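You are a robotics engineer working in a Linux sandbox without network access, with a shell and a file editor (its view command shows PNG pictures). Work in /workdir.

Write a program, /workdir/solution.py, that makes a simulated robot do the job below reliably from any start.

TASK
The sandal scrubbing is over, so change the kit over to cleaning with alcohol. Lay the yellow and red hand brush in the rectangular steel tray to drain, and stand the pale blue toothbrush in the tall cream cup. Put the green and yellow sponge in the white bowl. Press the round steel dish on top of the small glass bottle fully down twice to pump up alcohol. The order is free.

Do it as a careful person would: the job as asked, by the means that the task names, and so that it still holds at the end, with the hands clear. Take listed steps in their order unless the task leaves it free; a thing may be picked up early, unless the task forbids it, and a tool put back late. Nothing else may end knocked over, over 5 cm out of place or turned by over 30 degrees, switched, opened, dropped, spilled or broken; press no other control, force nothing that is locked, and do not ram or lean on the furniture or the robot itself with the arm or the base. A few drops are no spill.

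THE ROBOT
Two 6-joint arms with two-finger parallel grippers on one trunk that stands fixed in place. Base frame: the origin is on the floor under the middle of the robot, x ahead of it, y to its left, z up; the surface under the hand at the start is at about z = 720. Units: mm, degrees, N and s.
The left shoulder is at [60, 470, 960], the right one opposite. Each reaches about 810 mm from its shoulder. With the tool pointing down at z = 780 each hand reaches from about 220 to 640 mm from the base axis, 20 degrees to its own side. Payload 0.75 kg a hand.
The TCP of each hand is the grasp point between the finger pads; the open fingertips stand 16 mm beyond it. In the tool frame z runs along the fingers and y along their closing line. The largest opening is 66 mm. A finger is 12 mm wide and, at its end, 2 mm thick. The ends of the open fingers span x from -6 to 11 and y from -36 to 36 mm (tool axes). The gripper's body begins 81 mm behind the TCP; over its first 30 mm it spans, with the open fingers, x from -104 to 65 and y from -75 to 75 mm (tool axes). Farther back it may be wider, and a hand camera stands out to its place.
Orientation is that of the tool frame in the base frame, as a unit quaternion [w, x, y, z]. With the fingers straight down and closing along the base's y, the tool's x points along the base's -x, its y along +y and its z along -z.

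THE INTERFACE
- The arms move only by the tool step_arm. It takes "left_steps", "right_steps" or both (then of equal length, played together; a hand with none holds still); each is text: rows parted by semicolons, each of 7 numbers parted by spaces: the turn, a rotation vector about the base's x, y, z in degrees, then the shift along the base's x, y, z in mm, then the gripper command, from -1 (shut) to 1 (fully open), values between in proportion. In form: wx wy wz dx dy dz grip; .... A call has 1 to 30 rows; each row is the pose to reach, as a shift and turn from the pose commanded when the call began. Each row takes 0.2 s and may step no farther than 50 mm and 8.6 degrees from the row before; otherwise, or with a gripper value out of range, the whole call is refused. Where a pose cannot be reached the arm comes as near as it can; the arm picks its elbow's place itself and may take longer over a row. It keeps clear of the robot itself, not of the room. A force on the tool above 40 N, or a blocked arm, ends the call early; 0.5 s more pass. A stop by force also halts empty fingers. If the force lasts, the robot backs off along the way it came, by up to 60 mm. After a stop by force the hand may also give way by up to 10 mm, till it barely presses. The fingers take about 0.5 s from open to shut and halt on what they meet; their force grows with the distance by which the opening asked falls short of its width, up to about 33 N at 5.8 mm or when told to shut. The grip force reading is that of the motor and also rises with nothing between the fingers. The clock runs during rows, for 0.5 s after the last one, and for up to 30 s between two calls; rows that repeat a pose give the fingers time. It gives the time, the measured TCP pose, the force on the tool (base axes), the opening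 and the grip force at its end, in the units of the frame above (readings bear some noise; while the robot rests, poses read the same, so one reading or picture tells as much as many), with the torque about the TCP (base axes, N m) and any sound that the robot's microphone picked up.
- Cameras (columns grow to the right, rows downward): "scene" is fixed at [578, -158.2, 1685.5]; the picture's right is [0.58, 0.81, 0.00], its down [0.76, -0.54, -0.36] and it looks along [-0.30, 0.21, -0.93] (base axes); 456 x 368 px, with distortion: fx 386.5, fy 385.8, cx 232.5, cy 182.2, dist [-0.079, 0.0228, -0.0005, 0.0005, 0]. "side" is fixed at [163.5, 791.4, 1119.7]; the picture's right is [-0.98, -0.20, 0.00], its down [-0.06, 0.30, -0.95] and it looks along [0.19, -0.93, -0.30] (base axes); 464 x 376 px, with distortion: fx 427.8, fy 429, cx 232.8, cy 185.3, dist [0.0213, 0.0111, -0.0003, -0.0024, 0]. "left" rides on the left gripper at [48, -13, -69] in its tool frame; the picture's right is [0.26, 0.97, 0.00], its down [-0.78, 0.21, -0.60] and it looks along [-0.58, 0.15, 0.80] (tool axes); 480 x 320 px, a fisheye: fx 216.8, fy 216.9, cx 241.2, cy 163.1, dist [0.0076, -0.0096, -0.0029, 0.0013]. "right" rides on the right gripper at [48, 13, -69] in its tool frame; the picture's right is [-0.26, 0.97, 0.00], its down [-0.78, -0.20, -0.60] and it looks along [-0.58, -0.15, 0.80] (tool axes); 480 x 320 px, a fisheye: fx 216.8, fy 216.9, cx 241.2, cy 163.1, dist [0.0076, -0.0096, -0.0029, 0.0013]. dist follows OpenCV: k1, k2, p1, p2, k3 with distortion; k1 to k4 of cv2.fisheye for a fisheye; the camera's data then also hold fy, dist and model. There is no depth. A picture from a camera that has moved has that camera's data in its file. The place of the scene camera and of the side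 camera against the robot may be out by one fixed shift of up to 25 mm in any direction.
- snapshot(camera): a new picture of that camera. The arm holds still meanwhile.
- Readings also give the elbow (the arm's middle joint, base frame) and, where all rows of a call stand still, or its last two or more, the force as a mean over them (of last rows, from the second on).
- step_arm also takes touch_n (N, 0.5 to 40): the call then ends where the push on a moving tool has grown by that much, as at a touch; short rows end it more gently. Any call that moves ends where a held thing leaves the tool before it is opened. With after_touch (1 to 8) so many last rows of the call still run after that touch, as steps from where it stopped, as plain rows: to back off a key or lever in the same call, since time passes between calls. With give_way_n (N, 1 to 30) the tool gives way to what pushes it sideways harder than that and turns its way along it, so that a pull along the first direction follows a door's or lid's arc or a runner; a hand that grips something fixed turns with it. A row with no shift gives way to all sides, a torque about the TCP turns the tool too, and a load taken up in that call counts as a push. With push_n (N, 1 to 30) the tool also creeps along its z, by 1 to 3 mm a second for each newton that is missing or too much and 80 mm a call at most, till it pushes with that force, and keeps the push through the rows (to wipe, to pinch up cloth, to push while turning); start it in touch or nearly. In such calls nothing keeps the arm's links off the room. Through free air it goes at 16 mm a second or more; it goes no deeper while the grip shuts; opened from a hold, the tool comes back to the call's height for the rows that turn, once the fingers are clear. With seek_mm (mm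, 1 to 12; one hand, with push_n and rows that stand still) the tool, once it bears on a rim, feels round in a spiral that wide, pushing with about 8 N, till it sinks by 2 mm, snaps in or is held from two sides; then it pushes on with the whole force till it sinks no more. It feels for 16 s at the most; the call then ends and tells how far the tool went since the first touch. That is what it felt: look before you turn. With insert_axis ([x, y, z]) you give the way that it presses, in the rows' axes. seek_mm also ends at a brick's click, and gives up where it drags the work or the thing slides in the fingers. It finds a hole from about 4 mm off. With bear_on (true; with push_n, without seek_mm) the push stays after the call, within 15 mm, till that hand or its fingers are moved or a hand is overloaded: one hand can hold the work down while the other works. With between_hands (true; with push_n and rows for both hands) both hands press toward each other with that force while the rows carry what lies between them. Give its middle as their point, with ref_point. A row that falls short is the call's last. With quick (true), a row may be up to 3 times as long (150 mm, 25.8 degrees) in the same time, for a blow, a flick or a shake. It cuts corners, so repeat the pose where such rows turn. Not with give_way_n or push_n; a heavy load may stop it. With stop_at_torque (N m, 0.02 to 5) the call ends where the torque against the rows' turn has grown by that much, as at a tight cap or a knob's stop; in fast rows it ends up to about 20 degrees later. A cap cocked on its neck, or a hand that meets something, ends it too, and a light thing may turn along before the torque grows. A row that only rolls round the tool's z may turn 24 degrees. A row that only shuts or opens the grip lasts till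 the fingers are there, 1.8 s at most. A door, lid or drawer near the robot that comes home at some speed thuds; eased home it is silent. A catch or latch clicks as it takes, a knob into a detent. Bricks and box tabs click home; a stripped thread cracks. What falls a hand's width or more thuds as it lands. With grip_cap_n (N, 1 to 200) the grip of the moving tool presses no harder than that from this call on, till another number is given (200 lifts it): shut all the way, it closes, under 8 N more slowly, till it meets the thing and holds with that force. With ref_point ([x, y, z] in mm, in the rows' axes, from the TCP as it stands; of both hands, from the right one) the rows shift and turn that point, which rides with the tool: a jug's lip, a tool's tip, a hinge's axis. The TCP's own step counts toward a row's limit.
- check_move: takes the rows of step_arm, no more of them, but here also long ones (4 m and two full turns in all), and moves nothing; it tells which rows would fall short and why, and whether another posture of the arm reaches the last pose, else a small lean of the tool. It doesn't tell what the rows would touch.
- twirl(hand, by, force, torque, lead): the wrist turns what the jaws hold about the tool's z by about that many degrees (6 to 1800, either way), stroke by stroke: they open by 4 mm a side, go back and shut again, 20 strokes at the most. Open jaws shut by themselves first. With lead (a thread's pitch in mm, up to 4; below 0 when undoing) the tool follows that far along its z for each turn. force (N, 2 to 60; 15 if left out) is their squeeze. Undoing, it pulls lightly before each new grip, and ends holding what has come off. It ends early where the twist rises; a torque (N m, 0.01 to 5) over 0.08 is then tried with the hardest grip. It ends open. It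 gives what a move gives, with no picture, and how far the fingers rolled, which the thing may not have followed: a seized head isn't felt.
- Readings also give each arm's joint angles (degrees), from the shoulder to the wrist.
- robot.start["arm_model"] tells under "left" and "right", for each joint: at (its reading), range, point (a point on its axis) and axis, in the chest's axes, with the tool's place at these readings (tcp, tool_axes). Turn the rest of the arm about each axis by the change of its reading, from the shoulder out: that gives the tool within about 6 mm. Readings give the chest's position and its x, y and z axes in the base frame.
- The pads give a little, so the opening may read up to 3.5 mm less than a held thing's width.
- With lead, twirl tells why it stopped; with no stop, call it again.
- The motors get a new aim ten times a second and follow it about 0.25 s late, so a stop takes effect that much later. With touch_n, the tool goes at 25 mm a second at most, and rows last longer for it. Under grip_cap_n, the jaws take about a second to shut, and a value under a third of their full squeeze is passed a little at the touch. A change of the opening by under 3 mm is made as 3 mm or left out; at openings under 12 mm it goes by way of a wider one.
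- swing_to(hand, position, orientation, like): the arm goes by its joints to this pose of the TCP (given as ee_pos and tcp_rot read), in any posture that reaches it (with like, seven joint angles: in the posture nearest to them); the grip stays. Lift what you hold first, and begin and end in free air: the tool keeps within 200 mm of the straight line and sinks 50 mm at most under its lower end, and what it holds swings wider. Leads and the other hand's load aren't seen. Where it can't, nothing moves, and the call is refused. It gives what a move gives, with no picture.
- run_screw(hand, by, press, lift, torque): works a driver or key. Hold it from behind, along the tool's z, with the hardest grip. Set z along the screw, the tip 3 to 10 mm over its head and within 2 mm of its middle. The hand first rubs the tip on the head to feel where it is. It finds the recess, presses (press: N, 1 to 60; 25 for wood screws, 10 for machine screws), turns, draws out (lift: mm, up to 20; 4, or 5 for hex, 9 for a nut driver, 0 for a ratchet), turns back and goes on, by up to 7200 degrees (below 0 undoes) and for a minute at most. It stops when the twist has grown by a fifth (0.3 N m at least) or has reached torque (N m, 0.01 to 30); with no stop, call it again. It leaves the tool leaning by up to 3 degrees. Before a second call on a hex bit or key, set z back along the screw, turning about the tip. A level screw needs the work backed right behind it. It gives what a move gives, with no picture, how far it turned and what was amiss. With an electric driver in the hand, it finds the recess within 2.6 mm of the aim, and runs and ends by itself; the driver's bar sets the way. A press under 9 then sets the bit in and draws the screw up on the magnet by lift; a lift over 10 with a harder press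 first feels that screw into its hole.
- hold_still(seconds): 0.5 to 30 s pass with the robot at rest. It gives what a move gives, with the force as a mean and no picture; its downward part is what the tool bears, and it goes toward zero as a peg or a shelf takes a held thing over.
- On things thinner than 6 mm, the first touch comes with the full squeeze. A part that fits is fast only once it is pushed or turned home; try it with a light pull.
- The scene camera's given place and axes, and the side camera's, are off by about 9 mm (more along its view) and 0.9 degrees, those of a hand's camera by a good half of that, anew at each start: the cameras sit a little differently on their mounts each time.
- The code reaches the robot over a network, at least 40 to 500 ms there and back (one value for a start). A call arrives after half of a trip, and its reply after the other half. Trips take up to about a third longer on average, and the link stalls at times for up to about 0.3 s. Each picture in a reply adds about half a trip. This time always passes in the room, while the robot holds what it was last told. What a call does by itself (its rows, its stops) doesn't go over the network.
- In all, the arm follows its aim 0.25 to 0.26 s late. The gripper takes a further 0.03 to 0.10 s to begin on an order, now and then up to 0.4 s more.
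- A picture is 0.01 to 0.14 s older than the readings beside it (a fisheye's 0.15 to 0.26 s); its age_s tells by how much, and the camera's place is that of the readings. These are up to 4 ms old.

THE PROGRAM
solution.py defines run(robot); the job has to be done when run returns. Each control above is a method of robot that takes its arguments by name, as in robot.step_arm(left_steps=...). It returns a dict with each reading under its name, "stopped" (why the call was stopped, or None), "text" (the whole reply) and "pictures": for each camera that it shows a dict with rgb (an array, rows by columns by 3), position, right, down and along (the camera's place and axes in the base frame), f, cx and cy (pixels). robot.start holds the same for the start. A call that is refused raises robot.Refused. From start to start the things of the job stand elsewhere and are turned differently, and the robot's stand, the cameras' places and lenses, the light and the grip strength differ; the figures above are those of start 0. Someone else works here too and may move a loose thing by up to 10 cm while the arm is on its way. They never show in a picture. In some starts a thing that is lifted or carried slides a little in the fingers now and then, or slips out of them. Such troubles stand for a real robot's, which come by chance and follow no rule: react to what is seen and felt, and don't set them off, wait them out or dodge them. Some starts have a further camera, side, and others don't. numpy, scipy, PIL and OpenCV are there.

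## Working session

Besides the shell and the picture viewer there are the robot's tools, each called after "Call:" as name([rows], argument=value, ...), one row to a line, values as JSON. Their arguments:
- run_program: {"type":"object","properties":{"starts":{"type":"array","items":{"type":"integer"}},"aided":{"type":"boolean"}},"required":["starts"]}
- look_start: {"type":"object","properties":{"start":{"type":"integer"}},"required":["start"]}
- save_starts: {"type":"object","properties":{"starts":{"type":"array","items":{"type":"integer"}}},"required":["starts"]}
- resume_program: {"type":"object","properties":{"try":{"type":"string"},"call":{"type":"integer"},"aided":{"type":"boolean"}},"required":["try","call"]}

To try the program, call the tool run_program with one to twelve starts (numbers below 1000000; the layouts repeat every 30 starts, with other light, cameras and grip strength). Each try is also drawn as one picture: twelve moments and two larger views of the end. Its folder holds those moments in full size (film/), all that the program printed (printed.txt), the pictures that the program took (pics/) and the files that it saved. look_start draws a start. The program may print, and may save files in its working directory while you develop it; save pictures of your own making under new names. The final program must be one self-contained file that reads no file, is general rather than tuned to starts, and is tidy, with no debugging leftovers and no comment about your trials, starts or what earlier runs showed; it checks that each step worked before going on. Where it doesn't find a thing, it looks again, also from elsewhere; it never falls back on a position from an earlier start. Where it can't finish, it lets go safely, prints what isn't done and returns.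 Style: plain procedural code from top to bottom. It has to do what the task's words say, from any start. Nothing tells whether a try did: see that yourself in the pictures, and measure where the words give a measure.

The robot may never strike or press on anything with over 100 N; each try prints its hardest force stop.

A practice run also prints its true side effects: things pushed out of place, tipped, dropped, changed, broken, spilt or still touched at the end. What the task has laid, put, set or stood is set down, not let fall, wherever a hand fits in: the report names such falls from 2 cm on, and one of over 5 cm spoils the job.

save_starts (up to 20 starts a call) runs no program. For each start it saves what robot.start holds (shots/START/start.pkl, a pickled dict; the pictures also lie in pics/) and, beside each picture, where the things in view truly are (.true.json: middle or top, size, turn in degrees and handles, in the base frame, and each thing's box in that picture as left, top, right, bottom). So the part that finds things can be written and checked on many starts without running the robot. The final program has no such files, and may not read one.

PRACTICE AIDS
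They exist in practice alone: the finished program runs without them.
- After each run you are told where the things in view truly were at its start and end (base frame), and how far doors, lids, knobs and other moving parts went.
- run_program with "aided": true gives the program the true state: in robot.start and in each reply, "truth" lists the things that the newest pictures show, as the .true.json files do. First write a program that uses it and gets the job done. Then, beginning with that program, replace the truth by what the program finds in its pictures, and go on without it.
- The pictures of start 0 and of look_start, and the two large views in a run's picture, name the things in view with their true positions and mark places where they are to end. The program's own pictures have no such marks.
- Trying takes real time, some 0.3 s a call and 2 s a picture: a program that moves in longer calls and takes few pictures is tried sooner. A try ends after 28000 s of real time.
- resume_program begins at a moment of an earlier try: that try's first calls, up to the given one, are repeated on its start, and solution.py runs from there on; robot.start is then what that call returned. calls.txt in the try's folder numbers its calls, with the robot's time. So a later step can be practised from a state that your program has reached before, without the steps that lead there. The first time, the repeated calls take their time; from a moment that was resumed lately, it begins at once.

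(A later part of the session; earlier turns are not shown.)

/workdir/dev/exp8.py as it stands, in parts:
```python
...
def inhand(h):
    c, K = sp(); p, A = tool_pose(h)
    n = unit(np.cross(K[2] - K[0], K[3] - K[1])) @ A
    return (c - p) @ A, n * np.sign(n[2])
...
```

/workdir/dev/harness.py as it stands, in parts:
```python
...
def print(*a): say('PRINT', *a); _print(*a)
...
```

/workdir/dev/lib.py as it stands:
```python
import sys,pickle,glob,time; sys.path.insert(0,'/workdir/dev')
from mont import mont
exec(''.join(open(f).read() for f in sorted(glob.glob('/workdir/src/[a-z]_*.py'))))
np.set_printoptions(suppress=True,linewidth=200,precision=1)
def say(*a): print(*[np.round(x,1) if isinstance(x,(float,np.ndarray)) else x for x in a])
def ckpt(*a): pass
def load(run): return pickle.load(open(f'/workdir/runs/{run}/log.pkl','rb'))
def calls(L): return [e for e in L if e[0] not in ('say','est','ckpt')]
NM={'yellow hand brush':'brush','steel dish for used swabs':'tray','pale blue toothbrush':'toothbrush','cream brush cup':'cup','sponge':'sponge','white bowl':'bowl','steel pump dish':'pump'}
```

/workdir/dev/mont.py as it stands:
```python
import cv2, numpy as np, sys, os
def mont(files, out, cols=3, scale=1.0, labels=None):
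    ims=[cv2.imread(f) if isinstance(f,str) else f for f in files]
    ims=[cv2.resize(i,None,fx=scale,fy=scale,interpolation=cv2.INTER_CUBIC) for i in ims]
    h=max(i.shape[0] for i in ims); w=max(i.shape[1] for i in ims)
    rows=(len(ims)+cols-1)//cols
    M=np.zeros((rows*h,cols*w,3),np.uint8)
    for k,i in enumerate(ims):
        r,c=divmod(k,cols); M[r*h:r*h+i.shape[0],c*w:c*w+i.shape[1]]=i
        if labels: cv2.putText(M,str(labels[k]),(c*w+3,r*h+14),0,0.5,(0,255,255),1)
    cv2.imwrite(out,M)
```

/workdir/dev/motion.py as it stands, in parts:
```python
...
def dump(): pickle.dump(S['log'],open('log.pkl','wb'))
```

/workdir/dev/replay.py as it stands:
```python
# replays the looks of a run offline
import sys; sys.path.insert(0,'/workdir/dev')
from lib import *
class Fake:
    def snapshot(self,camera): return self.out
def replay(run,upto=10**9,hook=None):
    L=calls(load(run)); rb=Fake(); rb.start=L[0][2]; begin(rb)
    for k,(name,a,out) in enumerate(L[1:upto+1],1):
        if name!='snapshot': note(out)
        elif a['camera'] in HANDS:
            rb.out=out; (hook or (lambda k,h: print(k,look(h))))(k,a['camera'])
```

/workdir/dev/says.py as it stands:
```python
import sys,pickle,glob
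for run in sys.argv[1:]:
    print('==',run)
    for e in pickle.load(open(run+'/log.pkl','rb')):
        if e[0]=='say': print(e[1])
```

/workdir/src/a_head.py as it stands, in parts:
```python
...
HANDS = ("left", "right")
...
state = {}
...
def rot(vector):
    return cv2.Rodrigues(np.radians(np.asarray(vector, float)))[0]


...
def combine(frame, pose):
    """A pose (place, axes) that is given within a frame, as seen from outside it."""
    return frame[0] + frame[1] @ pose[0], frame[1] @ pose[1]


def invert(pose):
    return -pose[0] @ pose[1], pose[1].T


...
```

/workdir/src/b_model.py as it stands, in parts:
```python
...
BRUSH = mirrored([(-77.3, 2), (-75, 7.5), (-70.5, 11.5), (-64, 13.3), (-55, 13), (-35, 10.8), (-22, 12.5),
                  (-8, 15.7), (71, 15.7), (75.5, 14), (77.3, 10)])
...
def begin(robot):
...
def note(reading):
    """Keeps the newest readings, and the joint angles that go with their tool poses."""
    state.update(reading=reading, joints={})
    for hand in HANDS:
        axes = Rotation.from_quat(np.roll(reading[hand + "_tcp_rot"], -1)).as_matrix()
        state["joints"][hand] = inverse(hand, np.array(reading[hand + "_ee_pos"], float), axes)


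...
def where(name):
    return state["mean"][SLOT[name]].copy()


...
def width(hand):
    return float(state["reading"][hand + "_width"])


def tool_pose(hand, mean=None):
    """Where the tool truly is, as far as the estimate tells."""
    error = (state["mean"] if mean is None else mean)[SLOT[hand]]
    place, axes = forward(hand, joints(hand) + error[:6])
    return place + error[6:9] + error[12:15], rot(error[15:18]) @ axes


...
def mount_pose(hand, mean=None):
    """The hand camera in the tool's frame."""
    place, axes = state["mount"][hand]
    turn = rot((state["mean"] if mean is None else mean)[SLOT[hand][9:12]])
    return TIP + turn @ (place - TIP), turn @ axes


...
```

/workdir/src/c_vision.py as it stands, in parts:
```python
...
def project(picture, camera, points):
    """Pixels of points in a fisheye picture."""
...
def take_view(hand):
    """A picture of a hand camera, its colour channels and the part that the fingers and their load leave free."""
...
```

```bash
cd /workdir; cat src/e_tasks.py
```

```text
# ---------------------------------------------------------------- finding things

def leaning(hand, spot, tilts, yaws):
    """Tool orientations that lean away from the shoulder by these tilts, each with how little it is liked."""
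    outward = unit((spot - SHOULDER[hand]) * [1, 1, 0])
    for tilt, yaw in product(tilts, yaws):
        yield 0.01 * tilt ** 2 + 0.0005 * yaw ** 2, rot(np.cross(outward, UP) * tilt) @ rot([0, 0, yaw]) @ DOWN


def cheapest(choices):
    return min(choices, key=lambda choice: choice[0])


def inspect(spot, hands=HANDS, distance=270):
    """Brings the best placed hand camera over a spot of the table and looks; gives the things seen."""
    spot, choices = np.r_[spot[:2], TABLE], [(np.inf, None, None, None)]
    for hand in hands:
        points = carried_points(hand)
        sight_line = unit(np.array([-0.2, 0.75 * SIDE[hand] if state["held"][hand] else 0, 1]))
        for cost, axes in leaning(hand, spot, range(0, 46, 9), range(-120, 121, 30)):
            place = raised(points, spot - axes @ (mount_pose(hand)[0] + distance * sight_line), axes)
            cost += strain(hand, place, axes, points) + 40 * (sight_line @ axes[2] + 1)
            choices.append((cost + 0.02 * np.linalg.norm(place - tool_pose(hand)[0]), hand, place, axes))
    _, hand, place, axes = cheapest(choices)
    if not hand:
        return set()
    park(OTHER[hand])
    travel(hand, place, axes, 12.0)
    return look(hand)


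def sweep(hand, x, z, yaw):
    """Looks over a hand's half of the table from three places in a row."""
    axes = rot([0, 0, yaw * SIDE[hand]]) @ DOWN
    park(OTHER[hand])
    for y in (330, 200, 70):
        place = raised(carried_points(hand), np.array([x, -y * SIDE[hand], z]), axes)
        if reachable(hand, place, axes):
            travel(hand, place, axes, 25.0)
            look(hand)


def find(*names):
    """Looks where these things may have been glimpsed, then all over the table, till they are found."""
    for (x, z, yaw), hand in product(((340, 990, 0), (440, 990, 0), (330, 970, 70), (450, 970, -70)), HANDS):
        for name in names:
            if name not in state["known"] and name in state["hints"]:
                inspect(state["hints"].pop(name)[1])
        if set(names) <= state["known"]:
            return
        sweep(hand, x, z, yaw)
    if not set(names) <= state["known"]:
        raise Missing(f"the {' and the '.join(set(names) - state['known'])} could not be found")


def confirm(hand, name, room):
    """Makes sure that a thing has stayed in place, as far as this hand's camera can tell."""
    before = where(name)
    if name in look(hand, name):
        if np.abs(where(name) - before)[:3 if SYMMETRY[name] else 2].max() > room:
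            raise Trouble(f"the {name} has moved")
        return
    view = state["view"]
    hidden = share_in_view(view, name, free_for(view, name)) < GLIMPSE
    missed_wrongly_before = np.linalg.norm(state["doubts"].get(name, np.inf) - before[:2]) < 8
    if hidden or missed_wrongly_before or (name == "cup" and shows_flank(view)):
        state["known"].add(name)
    else:
        state["doubts"][name] = before[:2]
        lose(name, before)
        raise Trouble(f"the {name} is not where it was")


def close_in(hand, name, pose, heights, way=UP):
    """Comes down along a way onto a pose in a thing's frame, and confirms the thing's place at each height."""
    for height in heights:
        place, axes = combine(frame_of(name), (pose[0] + way * height, pose[1]))
        travel(hand, place, axes, 1.0 + height / 30)
        if np.linalg.norm(tool_pose(hand)[0] - place) > 15 + height / 5:
            raise Trouble(f"the {hand} hand did not get to the {name}")
        if height or exact(name):
            confirm(hand, name, 8 + height / 8)
        say(name, height, saw(), 'off', (tool_pose(hand)[0] - combine(frame_of(name), pose)[0]) @ frame_of(name)[1], width(hand))


# ---------------------------------------------------------------- choosing how to hold and to set down

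# For each thing: where it may be held (x, y and yaw in its own frame, and how little that is liked),
# the tool's pitches there, how little the two ways round are liked (a load that hides its vessel is not),
# the fingertips' height, and the opening before and in the grip. The sponge is as wide as the open fingers,
# so they take it across a corner; they squeeze it only a little, or it would spring away when let go.
HOLD = {"sponge": dict(sites=[(33, 18, 45, 0), (-33, 18, 135, 0), (-33, -18, 225, 0), (33, -18, 315, 0)],
                       pitches=(14, 7, 21, 0), flips={0: 20, 180: 0}, height=10.0, opening=66.0, shut=28.0),
        "brush": dict(sites=[(12, 0, 0, 0), (25, 0, 0, 4), (0, 0, 0, 10), (48, 0, 0, 20), (-60, 0, 0, 50)],
                      pitches=(0, 10, -10, 20, -20, 30, -30), flips={0: 0, 180: 0}, height=1.5, opening=52.0, shut=0.0),
        "toothbrush": dict(sites=[(-10, 0, 0, 0), (5, 0, 0, 1.5), (18, 0, 0, 3), (30, 0, 0, 9)],
                           pitches=(24, 32, 16, 8, 0, -8), flips={0: 0, 180: 40}, height=-1.0, opening=30.0, shut=0.0)}
ROOM = {"tray": 5, "bowl": 5, "cup": 9}  # the gap that the hand should keep to each vessel
WORST = 150  # the cost beyond which a pose is not taken


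def grasps(name):
    """Tool poses in the thing's own frame, each with how little it is liked."""
    hold = HOLD[name]
    for (x, y, yaw, cost), flip, pitch, roll in product(hold["sites"], hold["flips"], hold["pitches"], range(-12, 13, 6)):
        axes = rot([0, 0, yaw]) @ rot([roll, 0, 0]) @ rot([0, pitch, 0]) @ rot([0, 0, flip]) @ DOWN
        height = hold["height"] + 6 * abs(axes[2, 0]) + hold["opening"] / 2 * abs(axes[2, 1])
        cost += hold["flips"][flip] + 0.01 * (pitch - hold["pitches"][0]) ** 2 + 0.3 * roll ** 2
        yield cost, (np.array([x, y, height]) - axes @ TIP, axes)


def rests(name, grasp):
    """Poses in a vessel's frame in which its thing may be let go, with how little each is liked and the way out."""
    if name == "brush":
        for flip, yaw in product((0, 180), (0, -18, 18)):
            axes = rot([0, 0, flip + yaw]) @ rot([0, 7, 0])
            yield 0.03 * abs(yaw), (axes @ [-25, 0, 0] + UP * 8, axes), UP
    elif name == "sponge":
        held_end = 0 if grasp[0][0] > 0 else 180
        for yaw, tilt in product(range(0, 360, 15), (35, 25)):
            axes = rot([0, 0, yaw]) @ rot([0, -tilt, 0]) @ rot([0, 0, held_end])
            low_edge = UP * (21 + 0.6 * (35 - tilt)) - (21 + 0.7 * (35 - tilt)) * heading(yaw)
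            yield 0.3 * (35 - tilt), (low_edge + 47 * axes @ heading(held_end), axes), UP + 0.2 * heading(yaw)
    else:
        for yaw, lean, spin in product(range(0, 360, 15), (20, 12), (0, -25, 25)):
            axes = rot([0, 0, yaw]) @ rot([0, lean - 90, 0]) @ rot([spin, 0, 0])
            tail = UP * 12 - 0.75 * lean * heading(yaw)
            yield (0.2 * (20 - lean) + 0.004 * spin ** 2, (tail - axes @ [-88, 0, 4], axes),
                   UP + lean / 110 * heading(yaw))


def best_rest(hand, name, grasp, bound=np.inf):
    """The cost, the pose and the way out with which this hand best lets the thing go, if better than the bound."""
    goal, gripper = GOAL[name], hand_points(HOLD[name]["opening"])
    points = np.vstack([gripper, bulk_points(name, invert(grasp))])
    frame, best = frame_of(goal), (bound, None, None)
    for cost, rest, way in rests(name, grasp):
        place, axes = combine(combine(frame, rest), grasp)
        cost += 0.002 * np.degrees(np.arccos(-axes[2, 2])) ** 2
        if cost < best[0] and reachable(hand, place, axes):
            cost += strain(hand, place, axes, points, (name, goal))
            gap = distance_to(goal, place + gripper @ axes.T).min()
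            cost += 0.6 * max(ROOM[goal] - gap, 0) ** 2 + 60 * (gap < 2)
            best = cheapest([best, (cost, rest, way)])
    return best


def best_grasp(name):
    """The hand and the grasp with which the thing is best taken and set down, or else just taken."""
    points = hand_points(HOLD[name]["opening"])
    choices = sorted(((cost + strain(hand, *combine(frame_of(name), grasp), points, (name,)), hand, grasp)
                      for hand in HANDS for cost, grasp in grasps(name)), key=lambda choice: choice[0])
    if choices[0][0] > WORST:
        lose(name, where(name))
        raise Trouble(f"no hand can take the {name}")
    best = (choices[0][0] + WORST, *choices[0][1:])
    for cost, hand, grasp in choices:
        if cost < best[0]:
            more, rest, _ = best_rest(hand, name, grasp, best[0] - cost)
            if rest:
                best = (cost + more, hand, grasp)
    say('plan', name, best[1], best[0], best[2][0] + best[2][1] @ TIP, rotvec(best[2][1] @ DOWN.T))
    return best[1:]


def vantage(hand, goal, place, axes):
    """The safe place nearest to this one from which the hand camera sees a vessel past what the hand holds."""
    view, rim = state["view"], edge_points(EDGES[goal][0], where(goal), place)[0]
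    points, choices = carried_points(hand), []
    place = raised(points, place, axes)
    for distance, yaw in product(range(0, 151, 25), range(0, 360, 30)):
        spot = place + distance * heading(yaw)
        pixels = project(view["picture"], combine((spot, axes), mount_pose(hand)), rim)
        seen = min(sample(view["free"], pixels).mean(), 0.8)
        choices.append((distance - 400 * seen + 5 * strain(hand, spot, axes, points), spot))
    return cheapest(choices)[1]


# ---------------------------------------------------------------- taking and setting down

def pick(name):
    """Takes a thing up; gives the hand that holds it."""
    find(name, GOAL[name])
    hand, grasp = best_grasp(name)
    park(OTHER[hand])
    set_opening(hand, HOLD[name]["opening"])
    close_in(hand, name, grasp, (110, 60, 36, 0))
    set_opening(hand, HOLD[name]["shut"], 9)
    say('width', width(hand), state["reading"][hand + "_grasp_force"])
    if not grips(hand, name):
        set_opening(hand, HOLD[name]["opening"])
        raise Trouble(f"the fingers did not close on the {name}")
    state["held"][hand], state["grasp"][hand], state["dangling"] = name, grasp, False
    state["known"].discard(name)
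    state["hints"].pop(name, None)
    rise(hand)
    say('width', width(hand), state["reading"][hand + "_grasp_force"])
    return hand


def let_go(hand):
    """Opens the fingers and draws them back, and off the sponge's corner; gives the frame that the thing had."""
    name, state["held"][hand] = state["held"][hand], None
    frame = combine(tool_pose(hand), invert(state["grasp"][hand]))
    set_opening(hand, HOLD[name]["opening"])
    place, axes = tool_pose(hand)
    aside = 25 * frame[1] @ unit(state["grasp"][hand][0] * [1, 1, 0]) if name == "sponge" else 0
    line(hand, place - 45 * axes[:, 2] + aside, axes, 8)
    return frame


def free_spot(hand, run_up):
    """The tool pose in which a hand best lays its load between the things on the table, and the way back from it.

    The hand on the vessel's side has to be able to take the thing from there."""
    name, grasp, points = state["held"][hand], state["grasp"][hand], carried_points(hand)
    taker, gripper = "left" if where(GOAL[name])[1] > 0 else "right", hand_points(HOLD[name]["opening"])
    plain = [pose for cost, pose in grasps(name) if cost < 10]
    area = cv2.convexHull(np.float32([where(thing)[:2] for thing in THINGS if where(thing).any()]))
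    best = (np.inf, tool_pose(hand), 0)
    for x, y, yaw in product(range(270, 560, 30), range(-330, 420, 30), range(0, 360, 30)):
        frame, back = (np.array([x, y, TABLE + 1]), rot([0, 0, yaw])), -run_up * heading(yaw)
        inset = min(cv2.pointPolygonTest(area, (frame[0] + share * back)[:2], True) for share in (0, 0.75))
        room = bulk_points(name, frame)
        cost = 0.1 * max(25 - inset, 0) ** 2 + max(30 - clearance(np.vstack([room, room + 0.4 * back]), ()), 0) ** 2
        if cost < best[0]:
            place, axes = combine(frame, grasp)
            cost += strain(hand, place, axes, points) + strain(hand, place + back + UP * 150, axes, points)
        if cost < best[0]:
            cost += min(WORST, *(strain(taker, *combine(frame, pose), gripper) for pose in plain))
            best = cheapest([best, (cost, (place, axes), back)])
    say('aside', best[0], best[1][0], best[2], time.process_time())
    return best[1:]


def set_aside(hand):
    """Lays what a hand holds on the table. A dangling brush comes in on a flat slope, its heavier end trailing."""
    name, run_up = state["held"][hand], 170 if state["grasp"][hand][0][0] > 4 else -170
    (place, axes), back = free_spot(hand, run_up if state["dangling"] else 0)
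    park(OTHER[hand])
    travel(hand, place + back + UP * 150, axes)
    line(hand, place + UP * 70, axes, 10)
    settle(hand, place, axes, 2.0, 6)
    lose(name, let_go(hand)[0])


def plan_meeting(giver, held):
    """The pose in which a hand best offers the brush, and the other one's grasp of the handle from the back."""
    gripper, choices = hand_points(66), [(np.inf, None, None)]
    for flip, pitch in product((0, 180), (-30, 0, 30)):
        axes = rot([0, pitch, 0]) @ rot([0, 0, flip]) @ DOWN
        grasp = (np.array([-45, 0, 3]) - axes @ TIP, axes)
        gap = cdist(grasp[0] + gripper @ axes.T, held[0] + gripper @ held[1].T).min()
        for x, yaw, tilt, roll in product((380, 460), range(0, 360, 30), range(-90, 91, 30), range(0, 360, 30)):
            frame = (np.array([x, 0, 1000]), rot([0, 0, yaw]) @ rot([0, tilt, 0]) @ rot([roll, 0, 0]))
            poses = {giver: combine(frame, held), OTHER[giver]: combine(frame, grasp)}
            if all(SIDE[hand] * poses[hand][1][1, 2] > 0.5 for hand in HANDS):
                cost = sum(strain(hand, *poses[hand], gripper) + 10 * poses[hand][1][2, 2] for hand in HANDS)
                choices.append((cost + max(25 - gap, 0) ** 2 + 0.003 * pitch ** 2, poses[giver], grasp))
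    say('meeting', cheapest(choices)[0], cheapest(choices)[1][0], cheapest(choices)[1][1][:, 2], rotvec(cheapest(choices)[2][1] @ DOWN.T))
    return cheapest(choices)[1:]


def turn_over(giver):
    """Passes the rolled brush to the other hand, which lays it down on its bristles."""
    taker, back = OTHER[giver], rot([-state["roll"], 0, 0])
    held = combine((13 * (UP - back @ UP), back), state["grasp"][giver])
    offer, grasp = plan_meeting(giver, held)
    if not offer:
        return
    travel(giver, *offer)
    place, axes = combine(combine(tool_pose(giver), invert(held)), grasp)
    travel(taker, place - 100 * axes[:, 2], axes)
    settle(taker, place, axes, 2.0, 12)
    say('meet', tool_pose(taker)[0] - place, rotvec(tool_pose(taker)[1] @ axes.T))
    set_opening(taker, 0, 9)
    say('taken', width(taker), width(giver))
    state["held"][taker], state["grasp"][taker] = "brush", grasp
    keeper = taker if grips(taker, "brush") else giver
    let_go(OTHER[keeper])
    park(OTHER[keeper])
    set_aside(keeper)


def put(hand, name):
    """Sets a held thing into its vessel."""
    goal, grasp = GOAL[name], state["grasp"][hand]
    find(goal)
    _, rest, way = best_rest(hand, name, grasp, 2 * WORST)
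    if not rest:
        set_aside(hand)
        raise Trouble(f"the {hand} hand cannot bring the {name} to the {goal}")
    say('rest', _, rest[0], rotvec(rest[1]))
    park(OTHER[hand])
    look(hand)
    place, axes = combine(frame_of(goal), combine(rest, grasp))
    travel(hand, vantage(hand, goal, place, axes), axes, 6.0)
    confirm(hand, goal, 25)
    say('vantage', tool_pose(hand)[0] - place, saw())
    depth = BULK[goal][3]
    close_in(hand, goal, combine(rest, grasp), (depth + 15, depth / 2, 0), way)
    state["placed"][name] = let_go(hand)


def lies_in(name):
    """Looks from above whether a thing is in its vessel."""
    for distance in (270, 320, 240):
        find(GOAL[name])
        if GOAL[name] in inspect(where(GOAL[name]), distance=distance):
            inside = shows_inside(state["view"], name)
            if inside is not None:
                return inside
    return False


def lies_apart(name):
    return name in state["known"] and np.linalg.norm((where(name) - where(GOAL[name]))[:2]) > 45


def holder(name):
    return next((hand for hand in HANDS if state["held"][hand] == name), None)


def stow(name):
    """Gets a thing into its vessel, unless it is there already."""
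    goal = GOAL[name]
    if holder(name) and state["dangling"]:
        set_aside(holder(name))
        recover()
    if not holder(name) and not lies_apart(name) and lies_in(name) and not lies_apart(name):
        state["known"].discard(name)
        state["placed"].setdefault(name, frame_of(goal))
        return
    state["placed"].pop(name, None)
    hand = holder(name) or pick(name)
    if name == "brush" and state["roll"]:
        say('ROLL', state["roll"])
        turn_over(hand)
        raise Trouble(f"the {name} was not lying on its bristles")
    put(hand, name)
    recover()
    if not lies_in(name):
        raise Trouble(f"the {name} is not seen in the {goal}")


# ---------------------------------------------------------------- pumping

DISH = np.array([0.0, 0.0, 99.0])  # the middle of the pump's dish, from the bottle's foot
STROKE = 6.0


def press(hand, place, axes):
    """Presses with more and more force till the dish sinks no farther; gives how far it sank."""
    q = joints_for(hand, place - UP, axes)
    touch = q + GIVE * friction(q, q - joints(hand))
    last, heights = None, []
    for newtons in (0, 6, 12, 16, 20, 24, 27, 30, 33, 36):
        aim = touch - GIVE * levers(hand, q)[:, 2] * newtons
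        going, last = command(hand, [aim] * 4, last), aim
        say(newtons, 'tip', tool_pose(hand)[0] - place, 'F', force(hand))
        if not going:
            break
        heights.append(tool_pose(hand)[0][2])
        sunk = heights[0] - heights[-1]
        if sunk > 2 * STROKE or (sunk > STROKE - 1 and heights[-3:][0] - heights[-1] < 0.6):
            break
    line(hand, place + UP * 16, axes, 5)
    return heights[0] - min(heights) if heights else 0.0


def pump(name):
    """Presses the dish fully down till that has been done twice."""
    if state["strokes"] == 2:
        return
    find(name)
    spot = frame_of(name)[0] + DISH
    _, hand, axes = cheapest((3 * cost + strain(hand, spot - axes @ TIP, axes, hand_points(0), (name,)), hand, axes)
                             for hand in HANDS
                             for cost, axes in leaning(hand, spot, range(0, 21, 5), range(-90, 91, 45)))
    park(OTHER[hand])
    set_opening(hand, 0)
    heights = (110, 55, 25, 8)
    while state["strokes"] < 2:
        close_in(hand, name, combine(invert((np.zeros(3), frame_of(name)[1])), (DISH - axes @ TIP, axes)), heights)
        sunk = press(hand, frame_of(name)[0] + DISH - axes @ TIP, axes)
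        say('sunk', sunk)
        if not STROKE / 2 < sunk < 2 * STROKE:
            raise Trouble(f"the pump's dish sank by {sunk:.1f} mm")
        state["strokes"] += 1
        heights = (25, 8)
    recover()


# ---------------------------------------------------------------- the job

def recover():
    """Lifts both hands clear and opens those that hold nothing."""
    for hand in HANDS:
        rise(hand)
        if not state["held"][hand]:
            set_opening(hand, 66)


def attempt(step, *arguments, tries=6):
    """Takes a step till it works; gives None, or else what went wrong last."""
    for number in range(tries):
        try:
            if number:
                recover()
            return step(*arguments)
        except (Trouble, state["robot"].Refused) as trouble:
            print(trouble)
            reason = str(trouble)
            if isinstance(trouble, Missing):
                break
    return reason


def survey():
    for hand in HANDS:
        park(hand)
        look(hand)
    for hand in HANDS:
        sweep(hand, 320, 1000, 0)


def run(robot):
    begin(robot)
    attempt(survey)
    undone = {}
    # The second round checks that everything still holds, and makes up for what does not.
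    for name in ("sponge", "pump", "brush", "toothbrush") * 2:
        ckpt(name)
        undone[name] = attempt(pump if name == "pump" else stow, name)
        if holder(name):
            attempt(set_aside, holder(name))
        attempt(recover)
    for hand in HANDS:
        attempt(park, hand)
    for name, reason in undone.items():
        if reason:
            print(f"Not done with the {name}: {reason}.")
```

```bash
cd /workdir; python3 dev/says.py runs/036_start95 | grep -n -E "held|PRINT|plan|aside|CKPT|width" | head -90; cat dev/inhand.py dev/inhand2.py dev/inhand3.py
```

```text
2:[17] CKPT 
3:[17] plan brush left 0.1 [-60.    0.    1.5] [0. 0. 0.]
8:[31] width 24.1 22.0
9:[32] width 24.1 22.2
11:[33] held 0.5
12:[33] PRINT the brush has turned in the fingers
13:[34] aside 61.8 [304.  120.  738.5] [170.   0.   0.] 17.6
15:[47] plan brush left 0.3 [-60.    0.    1.5] [0. 0. 0.]
20:[60] width 24.1 21.8
21:[61] width 24.1 21.9
23:[62] held 0.5
24:[62] PRINT the brush has turned in the fingers
25:[63] aside 63.2 [304.  120.  738.5] [170.   0.   0.] 23.9
27:[76] plan brush left 0.3 [-60.    0.    1.5] [0. 0. 0.]
32:[87] width 24.0 22.5
33:[88] width 24.0 22.1
35:[89] held 0.5
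36:[89] PRINT the brush has turned in the fingers
37:[90] aside 63.8 [304.  120.  738.5] [170.   0.   0.] 29.1
39:[103] plan brush left 0.3 [-60.    0.    1.5] [0. 0. 0.]
44:[114] width 24.0 21.9
45:[115] width 24.0 22.7
47:[116] held 0.5
48:[116] PRINT the brush has turned in the fingers
49:[117] aside 64.1 [304.  120.  738.5] [170.   0.   0.] 35.2
51:[130] plan brush left 0.2 [-60.    0.    1.5] [0. 0. 0.]
56:[143] width 23.8 22.0
57:[144] width 23.8 21.7
59:[145] held 0.5
60:[145] PRINT the brush has turned in the fingers
61:[146] aside 64.1 [304.  120.  738.5] [170.   0.   0.] 41.3
63:[158] plan brush left 0.2 [-60.    0.    1.5] [0. 0. 0.]
68:[169] width 24.0 22.2
69:[170] width 24.0 22.0
71:[171] held 0.5
72:[171] PRINT the brush has turned in the fingers
import sys,pickle,glob; sys.path.insert(0,'/workdir/dev')
from dbg import *
import dbg
rows=[]
for run in sorted(sum([glob.glob('/workdir/runs/'+a) for a in sys.argv[1:]],[])):
    run=run.split('/')[-1]
    try:
        for k,h,est,out in states(run):
            name=state['held'][h]
            if name:
                rows.append(dict(run=run,k=k,hand=h,name=name,grasp=state['grasp'][h],picture=out['pictures'][h],mount=mount_pose(h),width=width(h),truth=[t for t in out.get('truth',[]) if NM.get(t['name'])==name],tool=est['tool']))
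    except Exception as e: print(run,repr(e))
pickle.dump(rows,open('/tmp/inhand.pkl','wb')); print(len(rows))
import sys,pickle; sys.path.insert(0,'/workdir/dev')
from lib import *
R=[r for r in pickle.load(open('/tmp/inhand.pkl','rb')) if r['name']==sys.argv[1]]
seen=set(); ims=[]; lab=[]
cnt={}
for r in R:
    cnt[r['run']]=cnt.get(r['run'],0)+1
    if cnt[r['run']]!=int(sys.argv[2]): continue
    im=(255*(r['picture']['rgb'][...,::-1]/255.)**.7).astype(np.uint8).copy()
    fr=invert(r['grasp']); n=r['name']
    for p,z in ((EDGES[n][0]['points'],{'brush':22,'toothbrush':5,'sponge':30}[n]),):
        px=project(r['picture'],r['mount'],fr[0]+np.c_[p,np.full(len(p),z)]@fr[1].T)
        for q in px: cv2.circle(im,tuple(q.round().astype(int).tolist()),1,(0,255,0),-1)
    ims.append(im[:,60:420]); lab.append(r['run'][1:3]+'_'+r['run'][9:]+'/'+str(r['k']))
mont(ims[-32:],'/workdir/view/a.png',8,0.65,lab[-32:])
import sys,pickle; sys.path.insert(0,'/workdir/dev')
from lib import *
R=[r for r in pickle.load(open('/tmp/inhand.pkl','rb')) if r['name']=='brush']
def share(r,th=0):
    picture=r['picture']; rgb=cv2.GaussianBlur(picture['rgb'].astype(np.float32),(0,0),.6)
    rows, columns = np.indices(rgb.shape[:2])
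    free = (np.hypot(columns - picture["cx"], rows - picture["cy"]) < 230).astype(np.uint8); free[[0,-1]]=0
    cuts = np.array([[[x, y + r['width'] / 2, z] for x in (x0, x1) for y in (y0, y1)] for z, x0, x1, y0, y1 in FINGER_CUTS])
    for side in (1, -1):
        for a, b in zip(cuts, cuts[1:]): paint_out(free, picture, r['mount'], np.vstack([a, b]) * [1, side, 1])
    fr=combine((np.zeros(3),rot([0,th,0])),invert(r['grasp']))
    P=np.c_[BRUSH[0],np.full(len(BRUSH[0]),21)]
    px=project(picture,r['mount'],fr[0]+P@fr[1].T)
    sat=(rgb[...,0]-rgb[...,2])/(rgb[...,0]+rgb[...,2]+10)>0.2
    sil=cv2.fillPoly(np.zeros_like(free),[px.round().astype(np.int32)],1)
    zone=cv2.dilate(sil,np.ones((41,41),np.uint8))
    return (sat&(sil*free>0)).sum()/((sat&(zone*free>0))|(sil*free>0)).sum()
out=[]
for r in R:
    s=[share(r,t) for t in (0,-60,-45,-30,-15,15,30,45,60)]; out.append(s)
    if s[0]<0.8: print(r['run'],r['k'],np.round(s,2).tolist(),r['truth'] and r['truth'][0]['tilt'])
out=np.array(out); np.set_printoptions(precision=2)
print(np.percentile(out[out[:,0]>.7],[0,10,50,90,100],axis=0))
```

```bash
cd /workdir; python3 dev/inhand.py '036*' '035*' '034*' '033*' '029*' && python3 - <<'E'
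import sys,pickle; sys.path.insert(0,'/workdir/dev')
from lib import *
R=[r for r in pickle.load(open('/tmp/inhand.pkl','rb')) if r['name']=='brush' and r['run'].startswith('036')]
ims=[];lab=[];cnt={}
for r in R:
    cnt[r['run']]=cnt.get(r['run'],0)+1
    if cnt[r['run']]>(2 if r['run'].endswith('95') else 1): continue
    im=(255*(r['picture']['rgb'][...,::-1]/255.)**.7).astype(np.uint8).copy()
    fr=invert(r['grasp'])
    p=BRUSH[0]
    px=project(r['picture'],r['mount'],fr[0]+np.c_[p,np.full(len(p),21)]@fr[1].T)
    for q in px: cv2.circle(im,tuple(q.round().astype(int).tolist()),1,(0,255,0),-1)
    ims.append(im); lab.append(r['run']+'/'+str(r['k'])); print(r['run'],r['k'],r['truth'] and {k:r['truth'][0].get(k) for k in ('centre','tilt','yaw')})
mont(ims,'/workdir/view/a.png',3,1,lab)
E
```

```text
433
036_start103 32 {'centre': [341.0, 127.0, 856.0], 'tilt': 0, 'yaw': 0.0}
036_start105 43 {'centre': [470.0, 10.0, 858.0], 'tilt': 0, 'yaw': -176.0}
036_start98 34 {'centre': [335.0, 189.0, 853.0], 'tilt': 1, 'yaw': 19.0}
036_start99 34 {'centre': [309.0, 167.0, 854.0], 'tilt': 0, 'yaw': 45.0}
```

View /workdir/view/a.png

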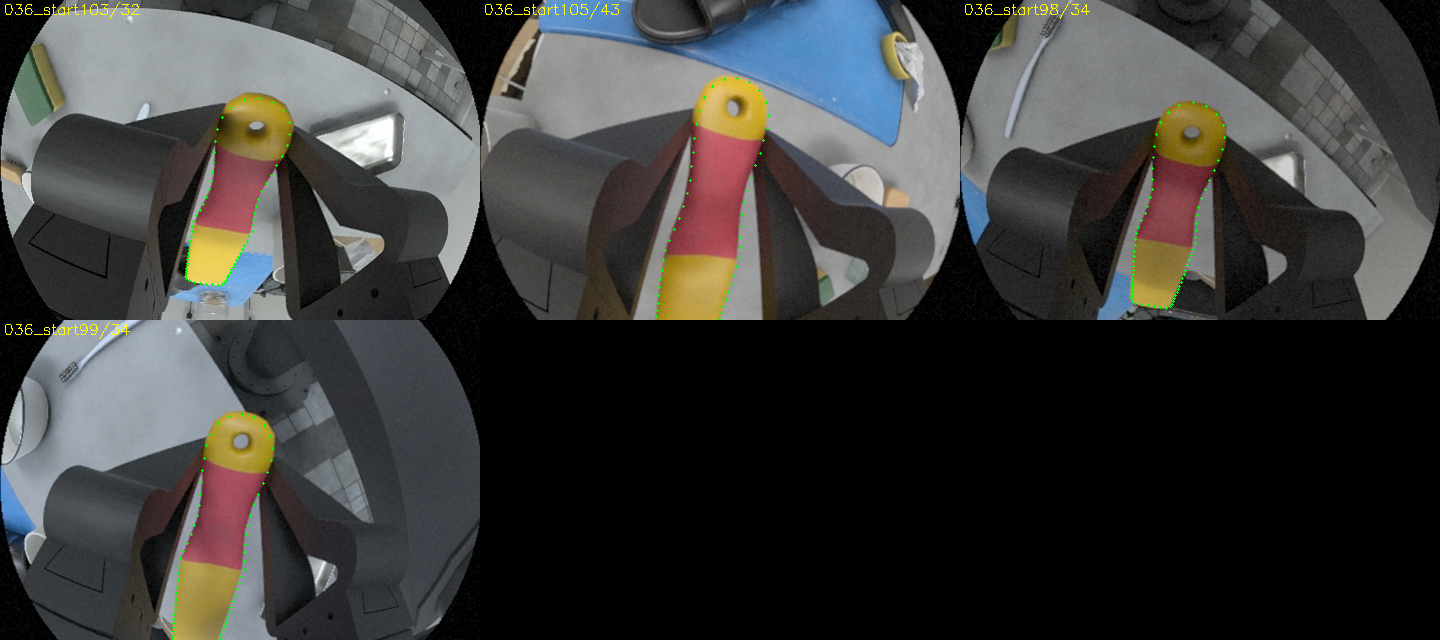

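```bash
cd /workdir; cat dev/dbg.py; cat dev/lib.py | head -60; python3 - <<'E'
import sys,pickle; sys.path.insert(0,'/workdir/dev')
from lib import *
L=pickle.load(open('runs/036_start95/log.pkl','rb'))
k=0;ims=[];lab=[]
for e in L:
    if e[0] in ('start','say','est','ckpt'): continue
    k+=1
    if k in (33,62,89):
        p=e[2]['pictures']; p=list(p.values())[0]
        ims.append(p['rgb'][...,::-1].copy()); lab.append(str(k))
        print(k,[(t['name'],t['centre'],t.get('tilt'),t.get('yaw')) for t in e[2].get('truth',[]) if 'hand' in t['name']])
mont(ims,'/workdir/view/a.png',3,1,lab)
E
```

```text
import sys; sys.path.insert(0,'/workdir/dev')
from replay import *
import copy
def states(run):
    """yields (call, hand, est after) with the state set as just before that look"""
    LL=load(run); rb=Fake(); rb.start=LL[0][2]; begin(rb); k=0
    for i,e in enumerate(LL):
        if e[0] in('start','say','ckpt'): continue
        if e[0]=='est':
            if e[1] in HANDS:
                for q in ('held','grasp','placed'):
                    if q in e[2]: state[q]=copy.deepcopy(e[2][q])
                yield k,e[1],e[2],rb.out
                state.update({q:copy.deepcopy(v) for q,v in e[2].items() if q in('mean','cov','known')})
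            continue
        k+=1
        if e[0]=='snapshot':
            rb.out=e[2]
            h=e[1]['camera']
            if h in HANDS and len(state['outlines'][h])<4 and width(h)>64: calibrate_mount(h,e[2]['pictures'][h])
        else: note(e[2])
def draw(view,name,free,found):
    im=(255*(view['picture']['rgb'][...,::-1]/255.)**.7).astype(np.uint8); im[free==0]//=2
    im=cv2.resize(im,None,fx=3,fy=3,interpolation=cv2.INTER_CUBIC)
    if found:
        px,nm,shown,seen,fits=found[1]
        for p,a,b,c in zip(px,shown,seen,fits):
            if b: cv2.circle(im,tuple((p*3+1).astype(int).tolist()),2,(0,255,0) if c else (0,0,255),-1)
    return im
import sys,pickle,glob,time; sys.path.insert(0,'/workdir/dev')
from mont import mont
exec(''.join(open(f).read() for f in sorted(glob.glob('/workdir/src/[a-z]_*.py'))))
np.set_printoptions(suppress=True,linewidth=200,precision=1)
def say(*a): print(*[np.round(x,1) if isinstance(x,(float,np.ndarray)) else x for x in a])
def ckpt(*a): pass
def load(run): return pickle.load(open(f'/workdir/runs/{run}/log.pkl','rb'))
def calls(L): return [e for e in L if e[0] not in ('say','est','ckpt')]
NM={'yellow hand brush':'brush','steel dish for used swabs':'tray','pale blue toothbrush':'toothbrush','cream brush cup':'cup','sponge':'sponge','white bowl':'bowl','steel pump dish':'pump'}
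33 [('yellow hand brush', [339.0, 126.0, 849.0], 0, -1.0)]
62 [('yellow hand brush', [360.0, 113.0, 852.0], 0, -2.0)]
89 [('yellow hand brush', [360.0, 115.0, 856.0], 1, -2.0)]
```

View /workdir/view/a.png

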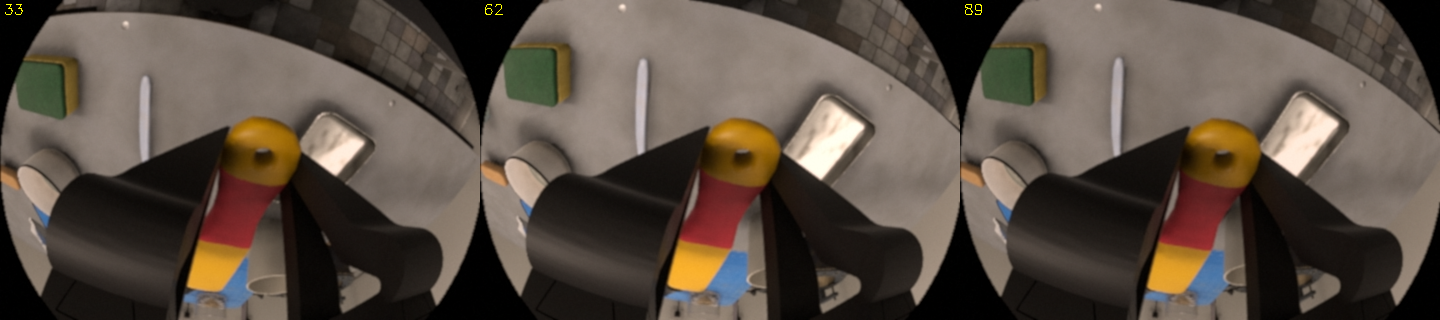

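```bash
cd /workdir; cat > dev/inhand4.py <<'E'
# replays all pictures with the brush held (also those that raised); stores views for tuning
import sys,pickle,glob,copy; sys.path.insert(0,'/workdir/dev')
from replay import *
rows=[]
for run in sorted(sum([glob.glob('/workdir/runs/'+a) for a in sys.argv[1:]],[])):
    run=run.split('/')[-1]
    try: LL=load(run)
    except Exception: continue
    rb=Fake(); rb.start=LL[0][2]; begin(rb); k=0; plan=None
    for i,e in enumerate(LL):
        if e[0]=='say':
            continue
        if e[0] in('start','ckpt'): continue
        if e[0]=='est':
            if e[1] in HANDS: state.update({q:copy.deepcopy(v) for q,v in e[2].items() if q in('mean','cov','known')})
            continue
        k+=1
        if e[0]!='snapshot':
            note(e[2]); continue
        h=e[1]['camera']
        if h not in HANDS: continue
        rb.out=e[2]
        nxt=[x for x in LL[i+1:i+8]]
        first=next((x for x in LL[i+1:] if x[0]!='say'),None)
        grasp=None
        if first and first[0]=='est' and first[1]==h:
            if first[2]['held'][h]=='brush': grasp=first[2]['grasp'][h]
        elif any(x[0]=='say' and 'has turned' in x[1] for x in nxt[:3]):
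            later=next((x for x in LL[i+1:] if x[0]=='est' and x[1] in HANDS and h in x[2]['grasp']),None)
            grasp=later and later[2]['grasp'][h]
        state['held']={x:None for x in HANDS}
        if grasp is not None:
            state['held'][h]='brush'; state['grasp'][h]=grasp
            v=take_view(h)
            t=[t for t in e[2].get('truth',[]) if NM.get(t['name'])=='brush']
            rows.append(dict(run=run,k=k,hand=h,grasp=grasp,mount=mount_pose(h),picture=v['picture'],past=v['past_fingers'],white=state['white'][h].copy(),truth=t,tool=tool_pose(h),width=width(h)))
        elif first and first[0]=='est' and not first[2].get('held',{}).get(h) and (len(state['outlines'][h])<4 or k%3==0): take_view(h)
pickle.dump(rows,open('/tmp/inhand4.pkl','wb')); print(len(rows))
E
python3 dev/inhand4.py '036*' '035*' '034*' '033*' '032*' '031*' '030*' '029*' '028*' '027*' 2>&1 | tail -5; ls runs | cut -c1-3 | uniq -c | tail -14
```

```text
291
      1 023
      2 024
      1 025
      1 026
      3 027
      6 028
     12 029
      4 030
      8 031
      4 032
     12 033
      4 034
      8 035
      5 036
```

```bash
cd /workdir; cat > dev/inhand5.py <<'E'
import sys,pickle; sys.path.insert(0,'/workdir/dev')
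from lib import *
R=pickle.load(open('/tmp/inhand4.pkl','rb'))
def chans(r):
    red,green,blue=cv2.split(cv2.GaussianBlur(r['picture']['rgb'].astype(np.float32)/r['white'],(0,0),.6).astype(np.float32))
    return dict(light=(red+green+blue)/3,warm=.6*(red-blue))
def outline(r,th=0):
    place,axes=combine((np.zeros(3),rot([0,th,0])),invert(r['grasp']))
    back=place+np.c_[BRUSH[0],np.full(len(BRUSH[0]),21)]@axes.T
    px=project(r['picture'],r['mount'],back).round().astype(np.int32)
    return cv2.fillPoly(np.zeros_like(r['past']),[px],1)&r['past']
def old(r,th=0):
    c=chans(r); o=outline(r,th); col=(c['warm']>.3*c['light']+.02)&cv2.dilate(o,np.ones((41,41),np.uint8))
    return np.sum(col&o)/np.sum(col|o),o,col
def new(r,th=0,a=.3,b=.06):
    c=chans(r); o=outline(r,th); col=(c['warm']>a*c['light']+b)&cv2.dilate(o,np.ones((41,41),np.uint8))&r['past']
    return np.sum(col&o)/np.sum(col|o),o,col
if __name__=='__main__':
    s=np.array([[old(r)[0],new(r,0,.3,.02)[0],new(r,0,.3,.05)[0],new(r,0,.25,.05)[0],new(r,0,.25,.03)[0],r['truth'][0]['tilt'] if r['truth'] else -1] for r in R])
    np.set_printoptions(precision=2)
    good=(s[:,-1]>=0)&(s[:,-1]<12)
    print(good.sum()); print(np.percentile(s[good],[0,2,10,50,90],axis=0))
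    for r,x in zip(R,s):
        if x[-1]>=12 or x[0]<.72: print(r['run'],r['k'],x,r['white'],np.round(r['grasp'][0]))
    o=np.argsort(np.where(good,s[:,0],9))
    ims=[];lab=[];seen=set()
    for i in o:
        r=R[i]
        if r['run'] in seen: continue
        seen.add(r['run'])
        _,ol,col=old(r)
        im=r['picture']['rgb'][...,::-1].copy(); im[r['past']==0]//=2
        im[(col>0)&(ol==0)]=(255,0,255); im[(col==0)&(ol>0)]=(255,255,0)
        ims.append(im); lab.append(r['run']+'/'+str(r['k']))
        if len(ims)==6: break
    mont(ims,'/workdir/view/a.png',3,1,lab)
E
python3 dev/inhand5.py
```

```text
244
[[0.25 0.26 0.25 0.26 0.26 0.  ]
 [0.53 0.78 0.79 0.79 0.78 0.  ]
 [0.76 0.87 0.87 0.87 0.87 0.  ]
 [0.86 0.96 0.96 0.97 0.97 7.  ]
 [0.89 0.98 0.97 0.98 0.98 8.  ]]
028_start38 177 [ 0.37  0.43  0.41  0.42  0.43 89.  ] [135. 140. 141.] [ 3.  0. 19.]
028_start38 181 [ 0.4   0.45  0.43  0.44  0.45 89.  ] [148. 154. 154.] [ 3.  0. 19.]
028_start38 186 [ 0.38  0.43  0.41  0.42  0.43 90.  ] [140. 145. 146.] [ 3.  0. 19.]
028_start38 189 [ 0.38  0.43  0.41  0.42  0.43 89.  ] [143. 148. 148.] [ 3.  0. 19.]
028_start38 191 [ 0.37  0.42  0.4   0.41  0.42 89.  ] [150. 155. 156.] [ 3.  0. 19.]
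028_start45 208 [  0.47   0.51   0.48   0.49   0.51 152.  ] [93. 95. 95.] [21.  0. 19.]
028_start45 211 [  0.53   0.55   0.51   0.53   0.56 152.  ] [118. 121. 120.] [21.  0. 19.]
028_start45 215 [  0.53   0.56   0.51   0.52   0.56 152.  ] [107. 109. 109.] [21.  0. 19.]
028_start45 218 [  0.53   0.56   0.51   0.53   0.56 152.  ] [105. 107. 107.] [21.  0. 19.]
028_start45 222 [  0.52   0.55   0.51   0.52   0.55 152.  ] [108. 111. 110.] [21.  0. 19.]
028_start46 195 [ 0.53  0.57  0.56  0.57  0.57 87.  ] [117. 126. 133.] [ 7.  0. 22.]
028_start46 198 [ 0.55  0.58  0.57  0.58  0.58 92.  ] [111. 121. 127.] [ 7.  0. 22.]
028_start46 202 [ 0.54  0.57  0.56  0.57  0.58 90.  ] [104. 112. 116.] [ 7.  0. 22.]
028_start46 206 [ 0.54  0.57  0.55  0.56  0.58 90.  ] [121. 131. 139.] [ 7.  0. 22.]
028_start46 210 [ 0.51  0.55  0.52  0.53  0.55 88.  ] [118. 127. 135.] [ 7.  0. 22.]
028_start47 294 [ 0.39  0.42  0.41  0.42  0.43 83.  ] [139. 139. 141.] [16.  0. 19.]
028_start47 296 [ 0.4   0.43  0.41  0.42  0.43 83.  ] [139. 140. 141.] [16.  0. 19.]
028_start47 300 [ 0.4   0.42  0.41  0.42  0.43 83.  ] [133. 132. 134.] [16.  0. 19.]
028_start47 302 [ 0.4   0.42  0.41  0.42  0.43 84.  ] [132. 132. 133.] [16.  0. 19.]
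028_start47 306 [ 0.4   0.43  0.4   0.42  0.43 86.  ] [124. 123. 124.] [16.  0. 19.]
030_start67 50 [ 0.01  0.01  0.01  0.01  0.01 80.  ] [130.  135.  137.5] [23.  0. 21.]
030_start71 37 [ 0.08  0.08  0.07  0.08  0.09 80.  ] [127. 129. 126.] [16.  0. 19.]
031_start71 37 [ 0.16  0.16  0.16  0.17  0.17 80.  ] [129. 131. 128.] [16.  0. 18.]
031_start72 61 [  0.22   0.22   0.18   0.21   0.24 178.  ] [122. 121. 122.] [13.  0. 19.]
031_start76 136 [ 0.75  0.82  0.82  0.82  0.82 17.  ] [112. 122. 133.] [ 3.  0. 17.]
031_start77 63 [ 0.06  0.06  0.05  0.06  0.06 80.  ] [122. 123. 124.] [16.  0. 18.]
031_start78 37 [ 0.  0.  0.  0.  0. 80.] [121. 122. 120.] [16.  0. 18.]
033_start33 106 [0.68 0.77 0.78 0.77 0.77 2.  ] [137. 146. 155.] [30.  0. 20.]
033_start33 108 [0.69 0.77 0.78 0.78 0.76 8.  ] [158. 167. 178.] [30.  0. 20.]
033_start33 111 [0.68 0.77 0.78 0.77 0.76 7.  ] [133. 141. 148.] [30.  0. 20.]
033_start33 114 [0.68 0.77 0.77 0.77 0.77 7.  ] [133. 141. 149.] [30.  0. 20.]
033_start33 119 [0.69 0.79 0.79 0.79 0.79 5.  ] [137.  144.5 153. ] [30.  0. 20.]
033_start33 122 [ 0.7   0.79  0.79  0.79  0.79 33.  ] [141. 149. 159.] [30.  0. 20.]
033_start33 123 [ 0.7   0.79  0.79  0.79  0.79 33.  ] [142. 150. 160.] [30.  0. 20.]
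033_start33 125 [0.69 0.79 0.8  0.8  0.78 6.  ] [147. 155. 166.] [30.  0. 20.]
033_start33 129 [0.69 0.79 0.8  0.79 0.78 5.  ] [131. 137. 146.] [30.  0. 20.]
033_start33 133 [0.69 0.79 0.79 0.79 0.79 6.  ] [129. 138. 145.] [30.  0. 20.]
033_start33 137 [0.68 0.78 0.79 0.79 0.79 5.  ] [125. 132. 141.] [30.  0. 20.]
033_start63 103 [ 0.18  0.19  0.09  0.1   0.17 93.  ] [113. 121. 128.] [30.  0. 20.]
033_start63 105 [ 0.2   0.2   0.1   0.12  0.19 88.  ] [130. 140. 147.] [30.  0. 20.]
033_start63 116 [ 0.02  0.02  0.    0.    0.03 39.  ] [123. 132. 139.] [30.  0. 20.]
033_start63 119 [ 0.04  0.04  0.03  0.04  0.07 77.  ] [123. 132. 139.] [30.  0. 20.]
033_start63 121 [ 0.06  0.06  0.04  0.05  0.06 79.  ] [129. 138. 146.] [30.  0. 20.]
033_start63 123 [ 0.06  0.06  0.04  0.05  0.06 78.  ] [143. 153. 162.] [30.  0. 20.]
033_start63 125 [ 0.06  0.06  0.04  0.05  0.06 78.  ] [126. 136. 143.] [30.  0. 20.]
033_start63 126 [ 0.06  0.06  0.04  0.05  0.06 78.  ] [109. 117. 124.] [30.  0. 20.]
033_start63 129 [ 0.05  0.05  0.03  0.04  0.05 41.  ] [139. 148. 156.] [30.  0. 20.]
033_start63 133 [ 0.  0.  0.  0.  0. 40.] [134. 143. 151.] [30.  0. 20.]
033_start63 136 [ 0.  0.  0.  0.  0. 28.] [123. 132. 139.] [30.  0. 20.]
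033_start63 139 [ 0.  0.  0.  0.  0. 21.] [145. 155. 164.] [30.  0. 20.]
034_start93 50 [ 0.15  0.15  0.15  0.15  0.15 92.  ] [133. 135. 135.] [59.  0. 18.]
034_start95 45 [ 0.52  0.58  0.58  0.58  0.58 66.  ] [143. 129. 119.] [53.  0. 19.]
035_start102 43 [ 0.12  0.12  0.12  0.12  0.13 71.  ] [106. 115. 116.] [49.  0. 17.]
035_start104 65 [0.25 0.26 0.25 0.26 0.26 0.  ] [125. 133. 138.] [47. -1. 19.]
035_start92 52 [0.72 0.88 0.89 0.88 0.88 2.  ] [86. 91. 89.] [57.  2. 22.]
035_start92 55 [0.72 0.88 0.88 0.88 0.88 7.  ] [ 98. 102. 100.] [57.  2. 22.]
035_start92 57 [0.71 0.88 0.88 0.88 0.88 7.  ] [92. 96. 95.] [57.  2. 22.]
035_start92 59 [0.71 0.87 0.88 0.88 0.88 7.  ] [85. 89. 87.] [57.  2. 22.]
035_start92 63 [0.71 0.87 0.87 0.87 0.87 7.  ] [ 97. 101. 100.] [57.  2. 22.]
035_start93 41 [  0.22   0.22   0.2    0.22   0.23 178.  ] [127. 129. 128.] [65.  0. 18.]
035_start94 50 [ 0.24  0.26  0.24  0.25  0.26 76.  ] [122.  126.5 128. ] [54.  0. 18.]
035_start97 40 [ 0.33  0.37  0.36  0.37  0.37 51.  ] [162. 160. 158.] [49.  0. 17.]
036_start95 33 [0.49 0.81 0.81 0.81 0.81 0.  ] [129. 117. 108.] [-56.   0.  18.]
036_start95 62 [0.51 0.85 0.84 0.85 0.85 0.  ] [139. 126. 116.] [-56.   0.  18.]
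036_start95 89 [0.52 0.86 0.86 0.87 0.87 1.  ] [128. 116. 107.] [-56.   0.  18.]
036_start95 116 [0.53 0.87 0.87 0.87 0.87 0.  ] [136. 123. 113.] [-56.   0.  18.]
036_start95 145 [0.51 0.83 0.83 0.83 0.83 0.  ] [134. 121. 112.] [-56.   0.  18.]
```

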